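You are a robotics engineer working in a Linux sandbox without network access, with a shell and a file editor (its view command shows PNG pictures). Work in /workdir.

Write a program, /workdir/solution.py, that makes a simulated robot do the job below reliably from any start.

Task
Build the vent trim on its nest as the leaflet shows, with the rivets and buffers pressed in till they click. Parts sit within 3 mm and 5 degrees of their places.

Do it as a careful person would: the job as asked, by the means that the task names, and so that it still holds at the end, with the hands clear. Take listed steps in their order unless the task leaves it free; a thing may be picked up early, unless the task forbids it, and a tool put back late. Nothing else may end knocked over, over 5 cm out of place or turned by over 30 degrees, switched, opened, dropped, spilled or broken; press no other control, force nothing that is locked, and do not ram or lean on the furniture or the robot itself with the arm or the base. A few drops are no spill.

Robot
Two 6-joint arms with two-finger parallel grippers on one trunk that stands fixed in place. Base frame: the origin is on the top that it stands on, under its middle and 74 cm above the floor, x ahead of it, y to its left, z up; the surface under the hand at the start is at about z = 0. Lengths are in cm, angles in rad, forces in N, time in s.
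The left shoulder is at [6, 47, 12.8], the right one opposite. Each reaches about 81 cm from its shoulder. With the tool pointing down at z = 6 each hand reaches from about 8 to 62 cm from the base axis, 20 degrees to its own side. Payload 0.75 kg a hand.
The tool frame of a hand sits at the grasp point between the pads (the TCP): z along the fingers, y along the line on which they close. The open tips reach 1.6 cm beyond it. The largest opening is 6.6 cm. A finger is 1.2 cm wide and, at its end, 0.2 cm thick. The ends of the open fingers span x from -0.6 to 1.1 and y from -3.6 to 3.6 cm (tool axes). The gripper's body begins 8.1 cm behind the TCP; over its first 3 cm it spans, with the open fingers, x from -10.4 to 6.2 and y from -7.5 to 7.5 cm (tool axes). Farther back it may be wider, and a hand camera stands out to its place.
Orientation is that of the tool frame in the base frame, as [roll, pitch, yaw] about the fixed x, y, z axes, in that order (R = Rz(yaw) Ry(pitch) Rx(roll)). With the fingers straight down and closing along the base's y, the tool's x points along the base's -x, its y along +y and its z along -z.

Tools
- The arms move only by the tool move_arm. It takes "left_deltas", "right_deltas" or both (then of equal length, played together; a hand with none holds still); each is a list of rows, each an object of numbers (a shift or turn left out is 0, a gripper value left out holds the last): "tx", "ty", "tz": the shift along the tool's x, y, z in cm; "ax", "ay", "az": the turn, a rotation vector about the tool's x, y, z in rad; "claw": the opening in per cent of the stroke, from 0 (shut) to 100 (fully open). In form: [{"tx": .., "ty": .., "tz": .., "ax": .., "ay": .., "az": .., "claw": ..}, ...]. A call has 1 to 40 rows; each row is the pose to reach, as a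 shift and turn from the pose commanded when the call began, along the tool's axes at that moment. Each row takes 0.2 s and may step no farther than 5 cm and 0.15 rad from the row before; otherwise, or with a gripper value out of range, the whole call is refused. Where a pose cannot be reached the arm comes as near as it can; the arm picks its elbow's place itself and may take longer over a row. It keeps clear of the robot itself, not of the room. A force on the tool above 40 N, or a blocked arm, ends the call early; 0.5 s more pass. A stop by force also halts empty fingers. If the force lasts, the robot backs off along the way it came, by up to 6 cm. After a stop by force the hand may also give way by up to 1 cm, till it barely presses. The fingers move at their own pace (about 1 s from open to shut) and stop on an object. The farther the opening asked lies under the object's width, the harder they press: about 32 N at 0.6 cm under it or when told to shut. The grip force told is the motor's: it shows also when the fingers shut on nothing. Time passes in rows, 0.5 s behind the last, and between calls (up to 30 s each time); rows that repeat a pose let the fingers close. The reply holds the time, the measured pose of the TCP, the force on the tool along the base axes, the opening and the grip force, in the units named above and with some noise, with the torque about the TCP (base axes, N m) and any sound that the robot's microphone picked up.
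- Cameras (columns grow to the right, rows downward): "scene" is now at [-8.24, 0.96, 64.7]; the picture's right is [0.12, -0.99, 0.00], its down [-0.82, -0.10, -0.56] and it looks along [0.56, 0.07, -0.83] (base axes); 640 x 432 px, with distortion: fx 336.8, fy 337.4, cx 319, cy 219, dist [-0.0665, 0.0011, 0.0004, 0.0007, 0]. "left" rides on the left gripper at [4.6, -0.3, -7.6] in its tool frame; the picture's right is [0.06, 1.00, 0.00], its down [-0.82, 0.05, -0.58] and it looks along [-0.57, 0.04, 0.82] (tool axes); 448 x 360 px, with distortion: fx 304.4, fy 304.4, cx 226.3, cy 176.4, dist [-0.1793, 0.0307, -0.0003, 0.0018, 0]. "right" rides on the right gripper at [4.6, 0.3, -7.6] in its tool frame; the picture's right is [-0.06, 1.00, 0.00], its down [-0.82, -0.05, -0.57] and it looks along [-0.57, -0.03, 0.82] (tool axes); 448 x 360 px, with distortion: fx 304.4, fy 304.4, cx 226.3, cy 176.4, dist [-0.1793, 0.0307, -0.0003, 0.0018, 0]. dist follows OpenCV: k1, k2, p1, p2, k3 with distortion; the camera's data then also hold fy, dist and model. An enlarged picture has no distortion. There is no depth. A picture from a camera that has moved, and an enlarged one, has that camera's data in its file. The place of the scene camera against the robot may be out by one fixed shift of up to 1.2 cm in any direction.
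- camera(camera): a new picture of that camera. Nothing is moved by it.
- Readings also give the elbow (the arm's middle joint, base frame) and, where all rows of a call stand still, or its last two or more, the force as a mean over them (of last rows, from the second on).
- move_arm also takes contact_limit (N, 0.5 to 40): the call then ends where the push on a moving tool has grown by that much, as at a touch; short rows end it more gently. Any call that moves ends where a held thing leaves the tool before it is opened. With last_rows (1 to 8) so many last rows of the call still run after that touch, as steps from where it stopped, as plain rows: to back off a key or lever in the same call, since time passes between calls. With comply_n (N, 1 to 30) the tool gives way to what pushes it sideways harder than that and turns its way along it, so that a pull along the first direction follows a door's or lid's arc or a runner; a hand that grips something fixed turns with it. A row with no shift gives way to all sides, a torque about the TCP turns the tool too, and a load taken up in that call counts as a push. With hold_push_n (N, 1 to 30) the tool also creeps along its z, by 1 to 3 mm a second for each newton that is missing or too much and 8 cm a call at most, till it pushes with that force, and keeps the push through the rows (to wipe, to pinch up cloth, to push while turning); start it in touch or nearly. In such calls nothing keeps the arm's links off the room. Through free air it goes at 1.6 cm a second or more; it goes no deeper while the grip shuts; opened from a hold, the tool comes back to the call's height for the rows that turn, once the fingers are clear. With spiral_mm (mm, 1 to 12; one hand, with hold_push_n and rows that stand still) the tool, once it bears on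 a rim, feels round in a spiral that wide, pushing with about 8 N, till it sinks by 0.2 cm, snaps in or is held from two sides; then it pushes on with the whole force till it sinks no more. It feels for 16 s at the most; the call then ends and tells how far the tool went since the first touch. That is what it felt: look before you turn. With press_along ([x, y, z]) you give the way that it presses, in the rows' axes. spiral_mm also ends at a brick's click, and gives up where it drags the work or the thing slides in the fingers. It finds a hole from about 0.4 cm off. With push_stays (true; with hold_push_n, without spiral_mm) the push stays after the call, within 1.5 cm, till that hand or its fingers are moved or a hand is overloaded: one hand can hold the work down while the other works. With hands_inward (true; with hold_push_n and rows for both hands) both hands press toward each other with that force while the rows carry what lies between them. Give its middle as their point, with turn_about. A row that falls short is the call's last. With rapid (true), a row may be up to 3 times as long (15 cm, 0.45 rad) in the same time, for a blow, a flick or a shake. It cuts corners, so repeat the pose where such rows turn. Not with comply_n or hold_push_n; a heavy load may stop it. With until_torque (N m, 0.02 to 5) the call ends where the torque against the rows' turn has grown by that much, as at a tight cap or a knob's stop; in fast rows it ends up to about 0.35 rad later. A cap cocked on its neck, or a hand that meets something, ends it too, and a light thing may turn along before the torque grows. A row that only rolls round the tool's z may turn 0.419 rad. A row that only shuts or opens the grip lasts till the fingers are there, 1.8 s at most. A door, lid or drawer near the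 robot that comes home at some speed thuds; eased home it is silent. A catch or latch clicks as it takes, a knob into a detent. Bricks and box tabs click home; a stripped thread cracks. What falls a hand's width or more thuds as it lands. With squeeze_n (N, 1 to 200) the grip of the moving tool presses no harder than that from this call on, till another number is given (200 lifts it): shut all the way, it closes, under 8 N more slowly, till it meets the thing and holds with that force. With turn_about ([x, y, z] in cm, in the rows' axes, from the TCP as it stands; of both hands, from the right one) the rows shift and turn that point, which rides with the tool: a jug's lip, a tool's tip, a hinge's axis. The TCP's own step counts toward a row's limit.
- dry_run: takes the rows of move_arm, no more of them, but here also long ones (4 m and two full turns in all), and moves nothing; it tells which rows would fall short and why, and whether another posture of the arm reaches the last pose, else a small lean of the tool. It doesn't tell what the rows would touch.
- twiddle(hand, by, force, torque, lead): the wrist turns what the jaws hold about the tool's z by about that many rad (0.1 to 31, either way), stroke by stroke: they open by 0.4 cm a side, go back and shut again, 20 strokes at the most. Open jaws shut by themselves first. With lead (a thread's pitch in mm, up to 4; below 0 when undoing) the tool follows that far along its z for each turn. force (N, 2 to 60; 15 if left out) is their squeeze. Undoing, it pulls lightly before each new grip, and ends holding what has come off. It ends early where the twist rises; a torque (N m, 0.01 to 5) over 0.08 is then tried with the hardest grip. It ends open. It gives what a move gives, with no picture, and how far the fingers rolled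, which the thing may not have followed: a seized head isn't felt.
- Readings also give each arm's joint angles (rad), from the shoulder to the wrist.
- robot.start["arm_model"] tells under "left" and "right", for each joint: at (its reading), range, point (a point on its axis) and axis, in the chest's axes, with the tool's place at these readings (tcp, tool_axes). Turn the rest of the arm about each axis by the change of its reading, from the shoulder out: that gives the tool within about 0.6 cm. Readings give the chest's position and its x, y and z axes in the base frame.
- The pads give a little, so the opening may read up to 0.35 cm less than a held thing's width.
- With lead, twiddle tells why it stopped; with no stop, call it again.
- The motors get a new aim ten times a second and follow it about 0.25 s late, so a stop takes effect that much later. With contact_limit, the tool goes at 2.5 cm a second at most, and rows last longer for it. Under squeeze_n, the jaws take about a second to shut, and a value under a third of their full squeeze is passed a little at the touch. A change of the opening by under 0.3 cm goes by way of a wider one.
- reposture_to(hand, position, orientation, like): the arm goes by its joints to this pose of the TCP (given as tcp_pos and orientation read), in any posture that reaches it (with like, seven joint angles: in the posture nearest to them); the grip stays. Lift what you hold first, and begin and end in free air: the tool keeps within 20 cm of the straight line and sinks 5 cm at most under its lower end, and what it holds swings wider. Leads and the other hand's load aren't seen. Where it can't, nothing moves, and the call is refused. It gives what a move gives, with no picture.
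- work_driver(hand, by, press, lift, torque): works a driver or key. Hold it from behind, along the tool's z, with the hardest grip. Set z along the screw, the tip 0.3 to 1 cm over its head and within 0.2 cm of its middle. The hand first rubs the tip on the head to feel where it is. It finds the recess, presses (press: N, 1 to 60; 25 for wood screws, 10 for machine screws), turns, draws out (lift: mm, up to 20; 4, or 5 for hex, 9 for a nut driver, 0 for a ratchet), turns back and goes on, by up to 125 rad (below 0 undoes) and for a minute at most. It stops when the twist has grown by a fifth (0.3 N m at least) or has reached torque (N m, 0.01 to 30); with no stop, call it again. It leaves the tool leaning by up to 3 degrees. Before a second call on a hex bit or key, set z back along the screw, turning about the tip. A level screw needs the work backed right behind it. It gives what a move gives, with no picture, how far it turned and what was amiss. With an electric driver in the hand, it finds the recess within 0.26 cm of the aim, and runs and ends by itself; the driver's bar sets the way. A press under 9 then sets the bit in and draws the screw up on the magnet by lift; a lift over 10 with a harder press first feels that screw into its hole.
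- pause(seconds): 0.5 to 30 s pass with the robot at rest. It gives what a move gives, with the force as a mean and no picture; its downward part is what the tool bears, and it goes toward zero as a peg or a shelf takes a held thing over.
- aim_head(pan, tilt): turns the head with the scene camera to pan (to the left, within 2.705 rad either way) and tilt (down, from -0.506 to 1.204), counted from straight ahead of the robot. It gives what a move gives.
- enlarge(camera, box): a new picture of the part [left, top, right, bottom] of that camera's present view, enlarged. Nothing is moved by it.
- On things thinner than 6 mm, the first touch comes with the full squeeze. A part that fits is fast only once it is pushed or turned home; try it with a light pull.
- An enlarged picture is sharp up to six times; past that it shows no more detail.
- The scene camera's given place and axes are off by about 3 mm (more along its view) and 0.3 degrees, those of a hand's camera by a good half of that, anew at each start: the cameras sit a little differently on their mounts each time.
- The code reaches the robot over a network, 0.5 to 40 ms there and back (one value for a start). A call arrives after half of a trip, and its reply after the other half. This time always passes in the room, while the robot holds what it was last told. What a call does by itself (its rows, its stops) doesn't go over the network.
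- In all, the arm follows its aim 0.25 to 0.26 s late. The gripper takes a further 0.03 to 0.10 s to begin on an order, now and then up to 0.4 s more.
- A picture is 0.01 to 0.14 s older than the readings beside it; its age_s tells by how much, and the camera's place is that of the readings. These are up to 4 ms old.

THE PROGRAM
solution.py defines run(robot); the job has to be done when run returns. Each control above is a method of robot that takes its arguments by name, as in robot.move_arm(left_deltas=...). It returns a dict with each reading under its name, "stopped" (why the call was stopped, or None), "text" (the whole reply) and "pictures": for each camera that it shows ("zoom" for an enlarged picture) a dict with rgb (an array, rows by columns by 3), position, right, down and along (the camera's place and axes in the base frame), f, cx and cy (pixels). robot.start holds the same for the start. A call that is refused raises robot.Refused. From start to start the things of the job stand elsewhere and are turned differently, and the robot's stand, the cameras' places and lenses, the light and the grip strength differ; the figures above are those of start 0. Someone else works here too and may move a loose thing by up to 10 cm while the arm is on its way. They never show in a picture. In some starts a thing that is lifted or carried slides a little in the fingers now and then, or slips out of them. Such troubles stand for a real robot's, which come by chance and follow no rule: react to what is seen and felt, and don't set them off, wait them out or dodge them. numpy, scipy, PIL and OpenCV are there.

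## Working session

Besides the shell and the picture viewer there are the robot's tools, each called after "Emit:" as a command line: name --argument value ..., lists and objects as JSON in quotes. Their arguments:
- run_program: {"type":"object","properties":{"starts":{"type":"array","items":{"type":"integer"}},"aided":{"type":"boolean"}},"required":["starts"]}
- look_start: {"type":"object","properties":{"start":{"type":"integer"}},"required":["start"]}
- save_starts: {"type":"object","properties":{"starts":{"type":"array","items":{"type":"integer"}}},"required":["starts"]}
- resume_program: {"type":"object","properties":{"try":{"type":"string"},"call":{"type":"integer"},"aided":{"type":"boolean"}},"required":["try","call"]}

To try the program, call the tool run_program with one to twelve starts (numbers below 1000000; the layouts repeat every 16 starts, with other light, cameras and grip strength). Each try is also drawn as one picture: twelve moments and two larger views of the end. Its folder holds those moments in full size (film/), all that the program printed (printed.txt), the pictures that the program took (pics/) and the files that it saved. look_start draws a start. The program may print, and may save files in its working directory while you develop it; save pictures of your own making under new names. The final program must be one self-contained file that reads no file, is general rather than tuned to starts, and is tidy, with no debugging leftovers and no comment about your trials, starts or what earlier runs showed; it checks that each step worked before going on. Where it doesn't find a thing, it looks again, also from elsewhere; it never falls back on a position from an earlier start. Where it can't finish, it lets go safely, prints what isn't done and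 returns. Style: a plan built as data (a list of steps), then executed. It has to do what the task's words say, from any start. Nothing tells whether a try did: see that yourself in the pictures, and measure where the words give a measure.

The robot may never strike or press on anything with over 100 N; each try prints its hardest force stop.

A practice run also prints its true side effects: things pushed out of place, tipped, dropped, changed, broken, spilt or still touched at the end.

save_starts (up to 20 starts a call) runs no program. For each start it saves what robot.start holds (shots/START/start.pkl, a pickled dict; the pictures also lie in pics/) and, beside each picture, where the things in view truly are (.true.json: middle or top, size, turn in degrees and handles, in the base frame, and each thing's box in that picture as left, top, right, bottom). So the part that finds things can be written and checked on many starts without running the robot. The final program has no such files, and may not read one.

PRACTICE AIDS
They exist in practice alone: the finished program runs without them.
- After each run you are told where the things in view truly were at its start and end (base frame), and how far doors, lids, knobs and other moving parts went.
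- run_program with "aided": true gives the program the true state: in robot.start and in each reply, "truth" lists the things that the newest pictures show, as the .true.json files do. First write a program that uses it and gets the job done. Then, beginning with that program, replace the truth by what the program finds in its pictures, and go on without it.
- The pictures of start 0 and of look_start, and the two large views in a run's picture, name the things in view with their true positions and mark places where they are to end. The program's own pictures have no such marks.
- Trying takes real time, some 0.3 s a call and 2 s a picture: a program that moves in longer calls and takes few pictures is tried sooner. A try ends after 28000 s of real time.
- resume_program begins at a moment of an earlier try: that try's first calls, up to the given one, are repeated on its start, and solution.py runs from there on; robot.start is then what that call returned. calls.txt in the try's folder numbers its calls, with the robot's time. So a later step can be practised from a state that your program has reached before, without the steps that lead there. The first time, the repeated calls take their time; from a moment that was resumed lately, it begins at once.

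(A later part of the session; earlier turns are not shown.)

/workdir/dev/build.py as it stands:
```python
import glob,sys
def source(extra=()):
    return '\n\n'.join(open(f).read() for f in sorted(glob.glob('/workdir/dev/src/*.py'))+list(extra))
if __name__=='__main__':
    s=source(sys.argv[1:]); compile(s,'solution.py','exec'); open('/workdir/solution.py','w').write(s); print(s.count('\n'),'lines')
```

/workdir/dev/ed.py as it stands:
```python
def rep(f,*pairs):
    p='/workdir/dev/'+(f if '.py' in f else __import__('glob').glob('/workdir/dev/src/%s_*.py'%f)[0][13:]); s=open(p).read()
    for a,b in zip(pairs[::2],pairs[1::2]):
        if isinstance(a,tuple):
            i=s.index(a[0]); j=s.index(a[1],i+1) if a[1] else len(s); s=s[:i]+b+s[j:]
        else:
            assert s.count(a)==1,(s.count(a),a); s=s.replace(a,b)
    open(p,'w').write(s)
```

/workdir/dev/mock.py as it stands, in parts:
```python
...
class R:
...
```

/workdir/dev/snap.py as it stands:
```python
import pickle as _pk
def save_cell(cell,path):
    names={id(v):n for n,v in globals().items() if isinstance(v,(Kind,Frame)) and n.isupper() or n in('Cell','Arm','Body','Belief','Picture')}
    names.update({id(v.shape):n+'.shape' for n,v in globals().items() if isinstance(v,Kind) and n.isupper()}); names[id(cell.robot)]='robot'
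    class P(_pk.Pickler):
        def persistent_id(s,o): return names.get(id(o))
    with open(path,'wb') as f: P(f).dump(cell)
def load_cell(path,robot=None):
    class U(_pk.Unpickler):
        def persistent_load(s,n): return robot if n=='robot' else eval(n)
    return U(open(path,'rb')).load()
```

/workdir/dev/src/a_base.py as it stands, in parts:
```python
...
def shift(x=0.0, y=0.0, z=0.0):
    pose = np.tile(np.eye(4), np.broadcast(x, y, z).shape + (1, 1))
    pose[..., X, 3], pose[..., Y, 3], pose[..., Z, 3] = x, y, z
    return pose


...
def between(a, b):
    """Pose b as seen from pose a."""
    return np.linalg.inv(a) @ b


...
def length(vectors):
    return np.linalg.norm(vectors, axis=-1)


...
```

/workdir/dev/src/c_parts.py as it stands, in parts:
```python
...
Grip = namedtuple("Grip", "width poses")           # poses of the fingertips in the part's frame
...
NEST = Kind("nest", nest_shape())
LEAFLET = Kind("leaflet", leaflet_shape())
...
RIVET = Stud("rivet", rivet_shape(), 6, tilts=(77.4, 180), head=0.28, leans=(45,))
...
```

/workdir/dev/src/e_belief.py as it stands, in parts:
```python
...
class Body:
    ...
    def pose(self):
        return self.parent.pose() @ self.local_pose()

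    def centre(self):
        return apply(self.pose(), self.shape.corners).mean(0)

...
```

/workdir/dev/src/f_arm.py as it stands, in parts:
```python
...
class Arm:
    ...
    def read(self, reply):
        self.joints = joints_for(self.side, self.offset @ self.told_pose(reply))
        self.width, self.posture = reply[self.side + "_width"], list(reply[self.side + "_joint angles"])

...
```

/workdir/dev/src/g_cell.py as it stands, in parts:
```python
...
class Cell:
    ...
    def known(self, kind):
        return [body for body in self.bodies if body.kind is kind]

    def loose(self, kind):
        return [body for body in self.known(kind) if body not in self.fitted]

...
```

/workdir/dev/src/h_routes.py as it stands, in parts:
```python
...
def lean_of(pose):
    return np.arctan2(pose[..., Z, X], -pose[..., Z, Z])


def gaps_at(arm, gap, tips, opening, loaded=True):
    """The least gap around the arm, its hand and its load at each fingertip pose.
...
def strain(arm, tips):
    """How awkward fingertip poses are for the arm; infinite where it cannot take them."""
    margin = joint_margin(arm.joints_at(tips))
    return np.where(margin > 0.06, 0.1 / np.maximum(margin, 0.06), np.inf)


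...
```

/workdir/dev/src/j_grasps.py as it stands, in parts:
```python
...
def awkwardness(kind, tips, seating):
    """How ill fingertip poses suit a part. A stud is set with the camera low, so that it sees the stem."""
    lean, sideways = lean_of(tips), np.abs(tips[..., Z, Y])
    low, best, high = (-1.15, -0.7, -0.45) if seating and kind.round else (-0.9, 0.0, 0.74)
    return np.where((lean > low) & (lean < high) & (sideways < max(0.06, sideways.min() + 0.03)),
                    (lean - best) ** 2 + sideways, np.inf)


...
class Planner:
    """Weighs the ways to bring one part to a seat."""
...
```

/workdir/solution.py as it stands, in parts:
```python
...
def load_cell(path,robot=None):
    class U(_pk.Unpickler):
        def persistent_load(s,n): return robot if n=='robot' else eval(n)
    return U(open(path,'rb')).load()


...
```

```bash
cd /workdir/dev; export OMP_NUM_THREADS=1 OPENBLAS_NUM_THREADS=1; cat > /tmp/s.py <<'E'
import sys; args=sys.argv[1:]; sys.argv=sys.argv[:1]
exec(open('/workdir/dev/mock.py').read())
for n,p in ((45,(47,-6)),(46,(15,-39))):
    cell=load_cell(glob.glob('/workdir/runs/*start%d/cell1.pkl'%n)[0],R(0)); b=min(cell.loose(RIVET),key=lambda b:length(b.centre()[:2]-p))
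    P=Planner(cell,b,cell.known(NEST)[0].pose()@shift(z=3.4)); print(n,b.pose()[:3,3],between(cell.known(LEAFLET)[0].pose(),b.pose())[:3,3])
    for gi in (0,2,3):
      g=RIVET.grips[gi]; T=(P.here[:,None]@g.poses).reshape(-1,4,4); T=T[np.isfinite(awkwardness(RIVET,T,False))][::3 if gi==0 else 1]
      for a,gap in zip(P.arms,P.gaps):
        ok=np.isfinite(strain(a,T))
        if ok.any(): print(gi,a.side,' '.join('%.0f:%.2f/%.2f'%x for x in zip(np.degrees(lean_of(T[ok])),gaps_at(a,gap,T[ok],g.width+.7),gaps_at(a,gap,shift(z=3.5)@T[ok],g.width+1.4))))
E
python3 /tmp/s.py
```

```text
45 [47.353 -6.479  0.683] [-1.955 -6.887  0.692]
0 left -51:-0.17/2.51 -39:-0.15/2.55 -27:-0.14/2.61 35:-0.19/2.56
0 right -3:-0.10/2.77 9:-0.11/2.70 21:-0.08/2.22 33:-1.49/0.26 -49:-1.81/-0.06 -37:-0.27/1.48 -25:-0.14/2.60 -13:-0.14/2.68 -1:-0.06/2.76
2 right -15:-0.25/2.00 15:-0.28/2.00 -30:-0.33/1.91 30:-0.34/1.91 -45:-0.44/1.84
3 right -15:0.02/2.96 15:-0.07/2.95 -30:-0.06/2.82 30:-0.16/2.81 -45:-0.17/2.68
46 [ 15.158 -39.079   0.683] [ 27.199 -38.731   0.626]
0 right -51:-5.09/-4.80 -39:-4.85/-4.99 -27:-4.99/-4.41 -15:-4.23/-3.13 -3:-2.64/-1.51 9:-1.92/-1.04 21:-1.24/-0.87 33:-0.66/-0.76 -37:-0.92/-0.79 -25:-1.51/-0.92 -13:-2.09/-1.12 -1:-2.89/-1.67 11:-4.43/-3.27 23:-5.04/-4.49 35:-4.89/-4.93
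2 right -0:-3.16/-2.14 30:-0.96/-1.09 15:-1.74/-1.25
3 right -0:-2.32/-1.35 30:0.15/-0.01 15:-0.93/-0.25
```

```bash
cd /workdir/dev; export OMP_NUM_THREADS=1 OPENBLAS_NUM_THREADS=1; cat > /tmp/e.py <<'E'
import sys; sys.path.insert(0,'/workdir/dev')
from ed import rep
rep('h',('    """How close fingertip poses','def route'),'''    """How close fingertip poses bring the arm to things. Less than the least gap is a last resort."""
    gaps = gaps_at(arm, gap, tips, opening, loaded=False)
    return np.select([gaps > least, gaps > -0.12], [0.05 / (abs(gaps - least) + 0.05), 5 + 10 * (least - gaps)], np.inf)


''')
rep('c','Grip(0.56, shift(z=-0.85) @ fan)','Grip(0.56, shift(z=-0.85) @ fan[fan[:, Z, Z] > -0.1])')
E
python3 /tmp/e.py; python3 build.py snap.py debug.py
```

```text
2141 lines
```

Emit:
run_program --starts '[49,54,61,62]' --aided true

```text
start 49: the program ran to its end; ended at 1187 s after 759 calls; force stops 0; side effects: none; picture: runs/019_start49/film.png
truly, at the start (base frame, cm): trim carrier middle [25.5, 36.6, 0.9], turned 112.0 degrees; red rim middle [50.7, 27.8, 0.6], turned -108.0 degrees; closing bar middle [16.9, 10.4, 0.6], turned 37.0 degrees; short vane middle [12.0, -2.8, 0.8], turned 172.0 degrees; long vane middle [52.1, -42.6, 0.8], turned -96.0 degrees; long vane middle [11.6, -23.6, 0.8], turned 102.0 degrees; short vane middle [7.4, -30.5, 0.8], turned 105.0 degrees; push rivet middle [25.9, -20.5, 0.5], turned -84.0 degrees; push rivet middle [22.9, -12.1, 0.5], turned -162.0 degrees; push rivet middle [32.4, -25.0, 0.5], turned -166.0 degrees; push rivet middle [42.6, -21.7, 0.5], turned 175.0 degrees; push rivet middle [51.2, 8.1, 0.5], turned -154.0 degrees; push rivet middle [30.9, -33.4, 0.5], turned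 134.0 degrees; rubber buffer middle [31.4, -38.3, 1.2], turned -82.0 degrees; rubber buffer middle [37.4, -40.5, 1.2], turned -30.0 degrees; rivet holder middle [46.3, -25.3, 0.8], turned -106.0 degrees
truly, at the end (base frame, cm): trim carrier middle [37.2, 1.0, 2.1], turned -90.0 degrees; red rim middle [35.9, 1.0, 3.0], turned -90.0 degrees; closing bar middle [40.9, 1.0, 3.0], turned -90.0 degrees; short vane middle [36.4, 7.0, 2.5], turned -90.0 degrees; long vane middle [35.9, -1.1, 2.5], turned -90.0 degrees; long vane middle [35.9, 3.0, 2.5], turned -90.0 degrees; short vane middle [36.4, -5.0, 2.5], turned -90.0 degrees; push rivet middle [41.0, -3.0, 2.8], turned 169.0 degrees; push rivet middle [30.8, 5.0, 2.8], turned 97.0 degrees; push rivet middle [40.4, -9.3, 2.8], turned -178.0 degrees; push rivet middle [41.0, 5.0, 2.8], turned 117.0 degrees; push rivet middle [40.4, 11.3, 2.8], turned 5.0 degrees; push rivet middle [30.8, -3.0, 2.8], turned 120.0 degrees; rubber buffer middle [43.6, 7.0, 2.5], turned 38.0 degrees; rubber buffer middle [43.6, -5.0, 2.5], turned 67.0 degrees; rivet holder middle [46.4, -25.3, 0.8], turned -106.0 degrees

start 54: the program ran to its end; ended at 14219 s after 12266 calls; force stops 0; side effects: none; picture: runs/019_start54/film.png
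truly, at the start (base frame, cm): trim carrier middle [25.0, 41.3, 0.9], turned -99.0 degrees; red rim middle [51.4, 41.8, 0.6], turned 12.0 degrees; closing bar middle [20.3, 15.0, 0.6], turned -87.0 degrees; short vane middle [5.9, -10.3, 0.8], turned -105.0 degrees; long vane middle [25.7, -39.8, 0.8], turned 116.0 degrees; long vane middle [8.5, -28.8, 0.8], turned 41.0 degrees; short vane middle [60.4, -32.9, 0.8], turned -9.0 degrees; push rivet middle [48.4, -2.5, 0.5], turned -138.0 degrees; push rivet middle [27.0, -17.4, 0.5], turned 84.0 degrees; push rivet middle [53.8, -33.3, 0.5], turned -85.0 degrees; push rivet middle [21.2, -27.0, 0.5], turned -128.0 degrees; push rivet middle [49.9, -40.9, 0.5], turned 128.0 degrees; push rivet middle [49.4, -18.7, 0.5], turned -148.0 degrees; rubber buffer middle [22.3, -3.6, 1.2], turned 141.0 degrees; rubber buffer middle [22.2, -20.1, 1.2], turned 110.0 degrees; rivet holder middle [42.0, -29.0, 0.8], turned -90.0 degrees
truly, at the end (base frame, cm): trim carrier middle [37.2, 1.0, 2.1], turned -90.0 degrees; red rim middle [35.9, 0.9, 3.0], turned -90.0 degrees; closing bar middle [41.0, 1.0, 3.0], turned 90.0 degrees; short vane middle [36.4, 7.0, 2.5], turned -90.0 degrees; long vane middle [35.9, 3.0, 2.5], turned -90.0 degrees; long vane middle [35.9, -1.0, 2.5], turned 90.0 degrees; short vane middle [36.4, -5.0, 2.5], turned -90.0 degrees; push rivet middle [41.0, -3.0, 2.8], turned -136.0 degrees; push rivet middle [27.0, -17.4, 0.5], turned 84.0 degrees; push rivet middle [40.4, 11.3, 2.8], turned 160.0 degrees; push rivet middle [40.4, -9.3, 2.8], turned -176.0 degrees; push rivet middle [30.8, -3.0, 2.8], turned 117.0 degrees; push rivet middle [30.8, 5.0, 2.8], turned 95.0 degrees; rubber buffer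 middle [22.3, -3.6, 1.2], turned 141.0 degrees; rubber buffer middle [22.2, -20.1, 1.2], turned 110.0 degrees; rivet holder middle [42.0, -29.0, 0.8], turned -90.0 degrees
solution.py:669: RuntimeWarning: invalid value encountered in scalar divide
  found.append((scores[best] / np.abs(template).sum(), shift(*(best - span) * cell) @ pose))
rivet in the closing bar: no rivet is to be found
rivet in the closing bar: no rivet is to be found
rivet in the closing bar: no rivet is to be found
rivet in the closing bar: no rivet is to be found
rivet in the closing bar: no rivet is to be found
rivet in the closing bar: no rivet is to be found
rivet in the closing bar: no rivet is to be found
rivet in the closing bar: no rivet is to be found
rivet in the closing bar: no rivet is to be found
rivet in the closing bar: no rivet is to be found
rivet in the closing bar: no rivet is to be found
rivet in the closing bar: no rivet is to be found
rivet in the closing bar: no rivet is to be found
rivet in the closing bar: no rivet is to be found
Not done: rivet in the closing bar
Not done: buffer in a tab
Not done: buffer in a tab

start 61: the program ran to its end; ended at 13371 s after 11722 calls; force stops 0; side effects: none; picture: runs/019_start61/film.png
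truly, at the start (base frame, cm): trim carrier middle [12.8, 20.5, 0.9], turned 21.0 degrees; red rim middle [58.5, 21.5, 0.6], turned -15.0 degrees; closing bar middle [16.0, -3.7, 0.6], turned -172.0 degrees; short vane middle [15.5, -14.6, 0.8], turned 95.0 degrees; long vane middle [32.1, -39.8, 0.8], turned -34.0 degrees; long vane middle [31.3, -51.9, 0.8], turned 77.0 degrees; short vane middle [51.4, -53.3, 0.8], turned 19.0 degrees; push rivet middle [23.2, -20.8, 0.5], turned 21.0 degrees; push rivet middle [13.7, -22.7, 0.5], turned 100.0 degrees; push rivet middle [20.4, -32.8, 0.5], turned -152.0 degrees; push rivet middle [33.9, -58.2, 0.5], turned -135.0 degrees; push rivet middle [46.8, -5.7, 0.5], turned 20.0 degrees; push rivet middle [24.5, -29.2, 0.5], turned 94.0 degrees; rubber buffer middle [29.8, -30.4, 1.2], turned -8.0 degrees; rubber buffer middle [25.5, -43.6, 1.2], turned 65.0 degrees; rivet holder middle [42.0, -39.0, 0.8], turned -90.0 degrees
truly, at the end (base frame, cm): trim carrier middle [37.2, -9.0, 2.1], turned -90.0 degrees; red rim middle [35.8, -9.0, 3.0], turned -90.0 degrees; closing bar middle [40.9, -9.0, 3.0], turned -90.0 degrees; short vane middle [36.4, -15.0, 2.5], turned 90.0 degrees; long vane middle [35.9, -7.0, 2.5], turned 90.0 degrees; long vane middle [35.9, -11.0, 2.5], turned -90.0 degrees; short vane middle [36.4, -3.0, 2.5], turned 90.0 degrees; push rivet middle [30.8, -13.0, 2.8], turned 94.0 degrees; push rivet middle [41.0, -13.0, 2.8], turned 167.0 degrees; push rivet middle [40.4, -19.3, 2.8], turned 171.0 degrees; push rivet middle [30.8, -5.0, 2.8], turned 78.0 degrees; push rivet middle [40.4, 1.3, 2.8], turned 96.0 degrees; push rivet middle [24.5, -29.2, 0.5], turned 94.0 degrees; rubber buffer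 middle [29.8, -30.4, 1.2], turned -8.0 degrees; rubber buffer middle [25.5, -43.6, 1.2], turned 65.0 degrees; rivet holder middle [42.0, -39.0, 0.8], turned -90.0 degrees
solution.py:669: RuntimeWarning: invalid value encountered in scalar divide
  found.append((scores[best] / np.abs(template).sum(), shift(*(best - span) * cell) @ pose))
rivet in the closing bar: no rivet is to be found
rivet in the closing bar: no rivet is to be found
rivet in the closing bar: no rivet is to be found
rivet in the closing bar: no rivet is to be found
rivet in the closing bar: no rivet is to be found
rivet in the closing bar: no rivet is to be found
rivet in the closing bar: no rivet is to be found
rivet in the closing bar: no rivet is to be found
rivet in the closing bar: no rivet is to be found
rivet in the closing bar: no rivet is to be found
rivet in the closing bar: no rivet is to be found
rivet in the closing bar: no rivet is to be found
rivet in the closing bar: no rivet is to be found
rivet in the closing bar: no rivet is to be found
Not done: rivet in the closing bar
Not done: buffer in a tab
Not done: buffer in a tab

start 62: the program ran to its end; ended at 10545 s after 10011 calls; force stops 0; side effects: none; picture: runs/019_start62/film.png
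truly, at the start (base frame, cm): trim carrier middle [5.0, 24.8, 0.9], turned 160.0 degrees; red rim middle [57.9, 29.7, 0.6], turned -85.0 degrees; closing bar middle [13.9, -1.6, 0.6], turned -89.0 degrees; short vane middle [48.5, -12.2, 0.8], turned 0.0 degrees; long vane middle [47.2, -37.0, 0.8], turned -167.0 degrees; long vane middle [4.2, -16.4, 0.8], turned -110.0 degrees; short vane middle [23.8, -46.9, 0.8], turned 35.0 degrees; push rivet middle [14.8, -21.0, 0.5], turned 157.0 degrees; push rivet middle [40.6, -52.7, 0.5], turned -96.0 degrees; push rivet middle [15.3, -38.6, 0.5], turned 78.0 degrees; push rivet middle [21.3, -33.2, 0.5], turned -168.0 degrees; push rivet middle [32.7, -21.6, 1.4], turned 34.0 degrees; push rivet middle [44.4, -4.9, 0.5], turned 144.0 degrees; rubber buffer middle [59.4, -42.6, 1.2], turned 112.0 degrees; rubber buffer middle [34.6, -47.5, 1.2], turned 97.0 degrees; rivet holder middle [37.0, -34.0, 0.8], turned -90.0 degrees
truly, at the end (base frame, cm): trim carrier middle [32.2, -4.0, 2.1], turned -90.0 degrees; red rim middle [30.9, -4.0, 3.0], turned -90.0 degrees; closing bar middle [36.0, -4.0, 3.0], turned -90.0 degrees; short vane middle [31.3, 2.1, 2.5], turned -90.0 degrees; long vane middle [30.9, -2.0, 2.5], turned -90.0 degrees; long vane middle [30.9, -6.0, 2.5], turned -90.0 degrees; short vane middle [31.4, -9.9, 2.5], turned -90.0 degrees; push rivet middle [35.4, -14.3, 2.8], turned -154.0 degrees; push rivet middle [25.8, 0.0, 2.8], turned 96.0 degrees; push rivet middle [15.3, -38.6, 0.5], turned 78.0 degrees; push rivet middle [25.8, -8.0, 2.8], turned 83.0 degrees; push rivet middle [32.7, -21.6, 1.4], turned 34.0 degrees; push rivet middle [35.4, 6.3, 2.8], turned 44.0 degrees; rubber buffer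 middle [59.4, -42.6, 1.2], turned 112.0 degrees; rubber buffer middle [34.6, -47.5, 1.2], turned 97.0 degrees; rivet holder middle [37.0, -34.0, 0.8], turned -90.0 degrees
rivet in the closing bar: the arm fell short
rivet in the closing bar: the arm fell short
solution.py:669: RuntimeWarning: invalid value encountered in scalar divide
  found.append((scores[best] / np.abs(template).sum(), shift(*(best - span) * cell) @ pose))
rivet in the closing bar: the arm fell short
rivet in the closing bar: the arm fell short
rivet in the closing bar: the arm fell short
rivet in the closing bar: the arm fell short
rivet in the closing bar: the arm fell short
rivet in the closing bar: the arm fell short
rivet in the closing bar: the arm fell short
rivet in the closing bar: the arm fell short
rivet in the closing bar: the arm fell short
rivet in the closing bar: the rivet is not where it should be
rivet in the closing bar: the rivet is not where it should be
rivet in the closing bar: the arm fell short
Not done: rivet in the closing bar
Not done: rivet in the closing bar
Not done: buffer in a tab
Not done: buffer in a tab
```

```bash
cd /workdir/runs; for r in 019_start49 019_start54 019_start61 019_start62; do echo $r; grep -E "=====|TROUBLE|END" $r/out.txt | head -48 | sed 's/=====//;s/ in .*//;s/ on the.*//' | tr '\n' ' ' | cut -c1-1500; echo; done; du -sh 019*
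```

```text
019_start49
[136 293/467]  carrier [170 342/517]  carrier [170 342/517]  long vane [211 407/595]  long vane [211 407/595]  long vane [247 456/652]  long vane [247 456/652]  short vane [283 505/706]  short vane [283 505/706]  short vane [316 555/762]  short vane [316 555/762]  rim [350 595/806]  rim [350 595/806]  closing bar [383 639/858]  closing bar [383 639/858]  rivet [417 685/918]  rivet [430 704/936]  rivet [430 704/937]  rivet [458 742/990]  rivet [470 760/1018]  rivet [470 760/1018]  rivet [498 801/1081]  rivet [512 824/1109]  rivet [512 824/1109]  rivet [548 876/1171]  rivet [562 896/1190]  rivet [562 896/1190]  rivet [597 942/1257]  rivet [609 959/1282]  rivet [609 959/1282]  rivet [630 999/1330]  rivet [659 1041/1399]  rivet [674 1065/1423]  rivet [674 1065/1423]  buffer [703 1107/1475]  buffer [715 1124/1494]  buffer [715 1124/1494]  buffer [744 1160/1544]  buffer [757 1181/1564]  buffer [759 1187/1567] END wait 1085 

019_start54
[127 292/461]  carrier [161 337/508]  carrier [161 337/508]  long vane [193 389/564]  long vane [193 389/564]  long vane [224 431/617]  long vane [224 431/617]  short vane [262 486/676]  short vane [262 486/676]  short vane [299 547/738]  short vane [299 547/738]  rim [345 605/804]  rim [345 605/804]  closing bar [379 648/853]  closing bar [379 648/853]  rivet [414 695/912]  rivet [425 712/931]  rivet [425 712/931]  rivet [453 750/981]  rivet [467 771/1010]  rivet [467 771/1010]  rivet [495 812/1073]  rivet [510 836/1105]  rivet [510 836/1105]  rivet [544 880/1160]  rivet [560 906/1182]  rivet [560 906/1182]  rivet [582 965/1272]  rivet [614 1005/1337]  rivet [625 1021/1364]  rivet [625 1021/1364]  rivet [937 1441/2023] TROUBLE no hand can look there [1449 2002/2785] TROUBLE no rivet is to be found [1449 2002/2785]  rivet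 [1785 2402/3368] TROUBLE no hand can look there [2274 2889/4079] TROUBLE no rivet is to be found [2274 2889/4079]  rivet [2609 3363/4788] TROUBLE no hand can look there [3101 3970/5630] TROUBLE no rivet is to be found [3101 3970/5630]  rivet [3444 4310/6106] TROUBLE no hand can look there [3944 4761/6684] TROUBLE no rivet is to be found [3944 4761/6684]  rivet [4286 5117/7173] TROUBLE no hand can look there [4782 5578/7769] TROUBLE no rivet is to be found [4782 5578/7769]  rivet [5116 5940/8278] TROUBLE no hand can look there [5579 6394/8941] TROUBLE no rivet is to be found 

019_start61
[133 295/474]  carrier [168 343/528]  carrier [168 343/528]  long vane [203 392/585]  long vane [203 392/585]  long vane [235 439/637]  long vane [235 439/637]  short vane [269 484/689]  short vane [269 484/689]  short vane [302 529/744]  short vane [302 529/744]  rim [338 572/790]  rim [338 572/790]  closing bar [372 617/838]  closing bar [372 617/838]  rivet [404 652/893]  rivet [416 669/913]  rivet [416 669/913]  rivet [446 713/962]  rivet [457 727/982]  rivet [457 727/982]  rivet [484 770/1051]  rivet [495 785/1074]  rivet [495 785/1074]  rivet [526 839/1152]  rivet [540 862/1170]  rivet [540 862/1170]  rivet [870 1332/1903] TROUBLE no hand can look there [897 1367/1948] TROUBLE no hand can look there [1302 1814/2553]  rivet [1334 1850/2606]  rivet [1345 1865/2625]  rivet [1345 1865/2625]  rivet [1651 2214/3145] TROUBLE no hand can look there [1680 2248/3188] TROUBLE no hand can look there [2086 2661/3785] TROUBLE no rivet is to be found [2086 2661/3785]  rivet [2413 3029/4348] TROUBLE no hand can look there [2434 3040/4392] TROUBLE no hand can look there [2849 3579/5134] TROUBLE no rivet is to be found [2849 3579/5134]  rivet [3159 3981/5707] TROUBLE no hand can look there [3179 3990/5733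] TROUBLE no hand can look there [3590 4371/6199] TROUBLE no rivet is to be found [3590 4371/6199]  rivet [3900 4682/6625] TROUBLE no hand can look there [3920 4691/6651] TROUBLE no hand can look there [4325 5072/7138] TROUBLE no rivet is to be found 

019_start62
[125 289/446]  carrier [166 339/503]  carrier [166 339/503]  long vane [201 388/558]  long vane [201 388/558]  long vane [230 427/608]  long vane [230 427/608]  short vane [264 482/664]  short vane [264 482/664]  short vane [296 534/719]  short vane [296 534/719]  rim [330 578/772]  rim [330 578/772]  closing bar [365 622/822]  closing bar [365 622/822]  rivet [399 664/877]  rivet [411 680/896]  rivet [411 680/896]  rivet [439 718/940]  rivet [451 734/957]  rivet [451 734/957]  rivet [491 796/1060]  rivet [502 811/1083]  rivet [502 811/1083]  rivet [523 848/1122]  rivet [556 896/1177]  rivet [568 913/1196]  rivet [568 913/1196]  rivet [573 948/1250] TROUBLE the arm fell short [573 948/1250]  rivet [576 972/1287] TROUBLE the arm fell short [576 972/1287]  rivet [999 1501/2165] TROUBLE no hand can look there [1083 1568/2280] TROUBLE no hand can look there [1366 1856/2720] TROUBLE the arm fell short [1366 1856/2720]  rivet [1771 2302/3421] TROUBLE no hand can look there [1858 2367/3536] TROUBLE no hand can look there [2148 2640/3979] TROUBLE the arm fell short [2148 2640/3979]  rivet [2566 3179/4804] TROUBLE no hand can look there [2652 3251/4946] TROUBLE no hand can look there [2928 3594/5468] TROUBLE the arm fell short [2928 3594/5468]  rivet [3361 4041/6101] TROUBLE no hand can look there [3446 4093/6190] TROUBLE no hand can look there [3708 4301/6502] TROUBLE the arm fell short [3708 4301/6502]  rivet 

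301M	019_start49
2.3G	019_start54
2.1G	019_start61
2.3G	019_start62
```

```bash
cd /workdir/runs; for r in 019_start54 019_start61 019_start62; do echo $r; awk '/===== carrier/{exit} /ADOPT (rivet \[|buffer)|inspect/' $r/out.txt | sed 's/tilt/t/g;s/ADOPT //' | cut -c1-110 | awk '{printf "%s;\n",$0}' | sed 's/\[\([0-9]*\) [0-9/]*\]/\1/' | tr -s ' '; done | head -90; grep -E "patch \[ *2[67]\.[0-9]* +-1[678]" 019_start54/out.txt | head -8; grep -E "patch \[ *2[345]\.[0-9]* +-(2[89]|30)" 019_start61/out.txt | head -8
```

```text
019_start54
86 rivet ['s'] 0.59 [ 49.38 -17.91 0.68] t 77.4 yaw 122.6 | err [0.35 0.21 0.03] t 77;
87 rivet ['s'] 0.61 [ 50.85 -40.29 0.68] t 77.4 yaw 34.0 | err [0.38 0.23 0.03] t 77;
88 rivet ['s'] 0.66 [ 28.03 -17.36 0.68] t 77.4 yaw -10.5 | err [0.36 0.16 0.03] t 77;
90 buffer ['s'] 0.94 [ 22.56 -19.98 1.1 ] t 0.0 yaw -1.0 | err [ 0.36 0.12 -0.05] t 0;
91 rivet ['s'] 0.73 [ 20.99 -26.46 0.68] t 77.4 yaw 146.7 | err [0.36 0.16 0.03] t 77;
93 rivet ['s'] 0.71 [48.28 -1.68 0.64] t 74.6 yaw 130.1 | err [ 0.32 0.3 -0.05] t 77;
94 rivet ['s'] 0.66 [ 53.54 -33.17 0.69] t 76.4 yaw -171.6 | err [0.42 0.23 0.02] t 77;
95 buffer ['s'] 0.94 [22.6 -3.46 1.1 ] t 0.0 yaw 0.1 | err [ 0.3 0.14 -0.05] t 0;
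95 == inspect;
99 rivet ['r', 's'] 0.73 [ 50.86 -40.25 0.68] t 77.4 yaw 36.1 | err [0.41 0.25 0.03] t 77;
99 == inspect;
103 rivet ['r', 's'] 0.73 [ 53.52 -33.17 0.69] t 76.4 yaw -171.3 | err [0.39 0.23 0.02] t 77;
103 == inspect;
107 rivet ['r', 's'] 0.67 [ 49.31 -17.88 0.68] t 77.4 yaw 124.5 | err [0.29 0.26 0.03] t 77;
107 == inspect;
111 rivet ['r', 's'] 0.71 [48.21 -1.69 0.68] t 77.4 yaw 130.2 | err [0.25 0.29 0.03] t 77;
111 == inspect;
115 rivet ['r', 's'] 0.76 [ 20.98 -26.45 0.68] t 77.4 yaw 145.9 | err [0.34 0.17 0.03] t 77;
115 == inspect;
119 == inspect;
123 buffer ['r', 's'] 0.93 [ 22.55 -19.95 1.1 ] t 0.0 yaw -1.3 | err [ 0.35 0.15 -0.05] t 0;
123 == inspect;
127 buffer ['r', 's'] 0.94 [22.56 -3.47 1.1 ] t 0.1 yaw -0.2 | err [ 0.26 0.13 -0.05] t 0;
019_start61
86 rivet ['s'] 0.78 [ 14.41 -22.96 0.68] t 77.4 yaw 12.5 | err [ 0.04 -0.4 0.03] t 77;
88 rivet ['s'] 0.74 [ 25.23 -29.57 0.68] t 77.4 yaw 0.5 | err [ 0.04 -0.38 0.03] t 77;
89 rivet ['s'] 0.66 [ 33.56 -58.04 0.68] t 77.4 yaw 140.3 | err [ 0.18 -0.28 0.03] t 77;
90 rivet ['s'] 0.68 [ 23.42 -21.82 0.68] t 77.4 yaw -69.3 | err [-0.02 -0.38 0.03] t 77;
91 buffer ['s'] 0.83 [ 29.86 -30.77 1.1 ] t 0.0 yaw 14.5 | err [ 0.06 -0.37 -0.05] t 0;
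93 rivet ['s'] 0.72 [ 20.09 -32.57 0.68] t 77.4 yaw 122.9 | err [ 0.06 -0.34 0.03] t 77;
94 buffer ['s'] 0.85 [ 25.63 -43.99 1.1 ] t 0.0 yaw 0.2 | err [ 0.13 -0.39 -0.05] t 0;
101 rivet ['s'] 0.70 [47.02 -6.64 0.68] t 77.4 yaw -66.6 | err [-0.06 -0.31 0.03] t 77;
101 == inspect;
105 rivet ['r', 's'] 0.69 [ 33.55 -58.05 0.69] t 77.4 yaw 139.4 | err [ 0.17 -0.3 0.03] t 77;
105 == inspect;
109 buffer ['r', 's'] 0.87 [ 25.61 -43.98 1.1 ] t 0.0 yaw 1.3 | err [ 0.11 -0.38 -0.05] t 0;
109 == inspect;
113 buffer ['r', 's'] 0.86 [ 29.85 -30.77 1.1 ] t 0.0 yaw -0.4 | err [ 0.05 -0.37 -0.05] t 0;
113 == inspect;
117 == inspect;
121 rivet ['r', 's'] 0.74 [ 20.08 -32.59 0.68] t 77.4 yaw 122.1 | err [ 0.05 -0.37 0.03] t 77;
121 == inspect;
125 rivet ['r', 's'] 0.76 [47. -6.61 0.69] t 77.4 yaw -66.9 | err [-0.07 -0.28 0.03] t 77;
125 == inspect;
129 rivet ['r', 's'] 0.75 [ 23.41 -21.85 0.68] t 77.3 yaw -71.1 | err [-0.01 -0.4 0.03] t 77;
129 == inspect;
019_start62
86 rivet ['s'] 0.69 [ 32.71 -21.2 0.7 ] t 180.0 yaw 89.0 | err [ 0.01 0.4 -0. ] t 180;
87 rivet ['s'] 0.76 [ 15.15 -20.04 0.68] t 77.4 yaw 63.9 | err [0.05 0.34 0.03] t 77;
88 rivet ['s'] 0.69 [ 16.06 -38.4 0.68] t 77.4 yaw -16.0 | err [0.1 0.38 0.03] t 77;
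89 buffer ['s'] 0.83 [ 59.56 -42.08 1.1 ] t 0.0 yaw -0.8 | err [ 0.16 0.52 -0.05] t 0;
90 rivet ['s'] 0.66 [44.71 -3.82 0.68] t 77.4 yaw 55.5 | err [-0.08 0.52 0.03] t 77;
91 rivet ['s'] 0.70 [ 21.2 -32.13 0.68] t 77.4 yaw 102.0 | err [0.04 0.4 0.03] t 77;
92 rivet ['s'] 0.68 [ 40.08 -52.2 0.68] t 77.4 yaw 177.6 | err [0.16 0.47 0.03] t 77;
93 buffer ['s'] 0.93 [ 35.72 -47.99 0.61] t 75.8 yaw 133.7 | err [ 1.08 -0.46 -0.58] t 0;
93 == inspect;
97 rivet ['r', 's'] 0.76 [ 40.1 -52.19 0.68] t 77.3 yaw 177.2 | err [0.19 0.47 0.03] t 77;
97 == inspect;
101 buffer ['r', 's'] 0.86 [ 34.83 -47.04 1.1 ] t 0.0 yaw 12.8 | err [ 0.23 0.46 -0.05] t 0;
101 == inspect;
105 buffer ['r', 's'] 0.88 [ 59.54 -42.02 1.1 ] t 0.0 yaw -1.9 | err [ 0.14 0.58 -0.05] t 0;
105 == inspect;
109 rivet ['r', 's'] 0.76 [ 21.22 -32.1 0.68] t 77.3 yaw 104.7 | err [0.09 0.44 0.03] t 77;
109 == inspect;
113 rivet ['r', 's'] 0.74 [ 16.09 -38.41 0.68] t 77.4 yaw -16.4 | err [0.13 0.38 0.03] t 77;
113 == inspect;
117 == inspect;
121 rivet ['r', 's'] 0.72 [44.66 -3.82 0.68] t 77.4 yaw 56.5 | err [-0.11 0.51 0.03] t 77;
121 == inspect;
125 rivet ['r', 's'] 0.78 [ 15.14 -20.06 0.68] t 77.3 yaw 65.0 | err [0.05 0.32 0.03] t 77;
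[88 175/305]   patch [ 27.56 -17.14] w 31.7 ['rivet']
[640 1028/1384]   patch [ 27.47 -17.18] w 31.0 ['rivet']
[811 1320/1807]   patch [ 27.78 -17.48] w 8.9 ['rivet']
[961 1488/2056]   patch [ 27.65 -17.35] w 26.9 ['rivet']
[1136 1661/2319]   patch [ 27.92 -17.56] w 11.7 ['rivet']
[1176 1707/2391]   patch [ 27.76 -17.62] w 12.8 []
[1464 2008/2799]   patch [ 27.45 -17.22] w 30.3 ['rivet']
[1644 2254/3142]   patch [ 27.75 -17.56] w 9.5 ['rivet']
[88 170/260]   patch [ 24.78 -29.31] w 19.6 ['rivet']
[557 868/1202]   patch [ 24.83 -29.35] w 20.5 ['rivet']
[652 994/1414]   patch [ 25.4  -29.58] w 14.5 []
[702 1132/1615]   patch [ 25.23 -29.27] w 9.8 ['rivet']
[797 1253/1787]   patch [ 25.73 -29.67] w 15.4 []
[821 1277/1822]   patch [ 25.08 -29.37] w 11.4 []
[844 1303/1858]   patch [ 25.31 -30.1 ] w 15.7 []
[910 1374/1974]   patch [ 25.35 -29.01] w 5.2 []
```

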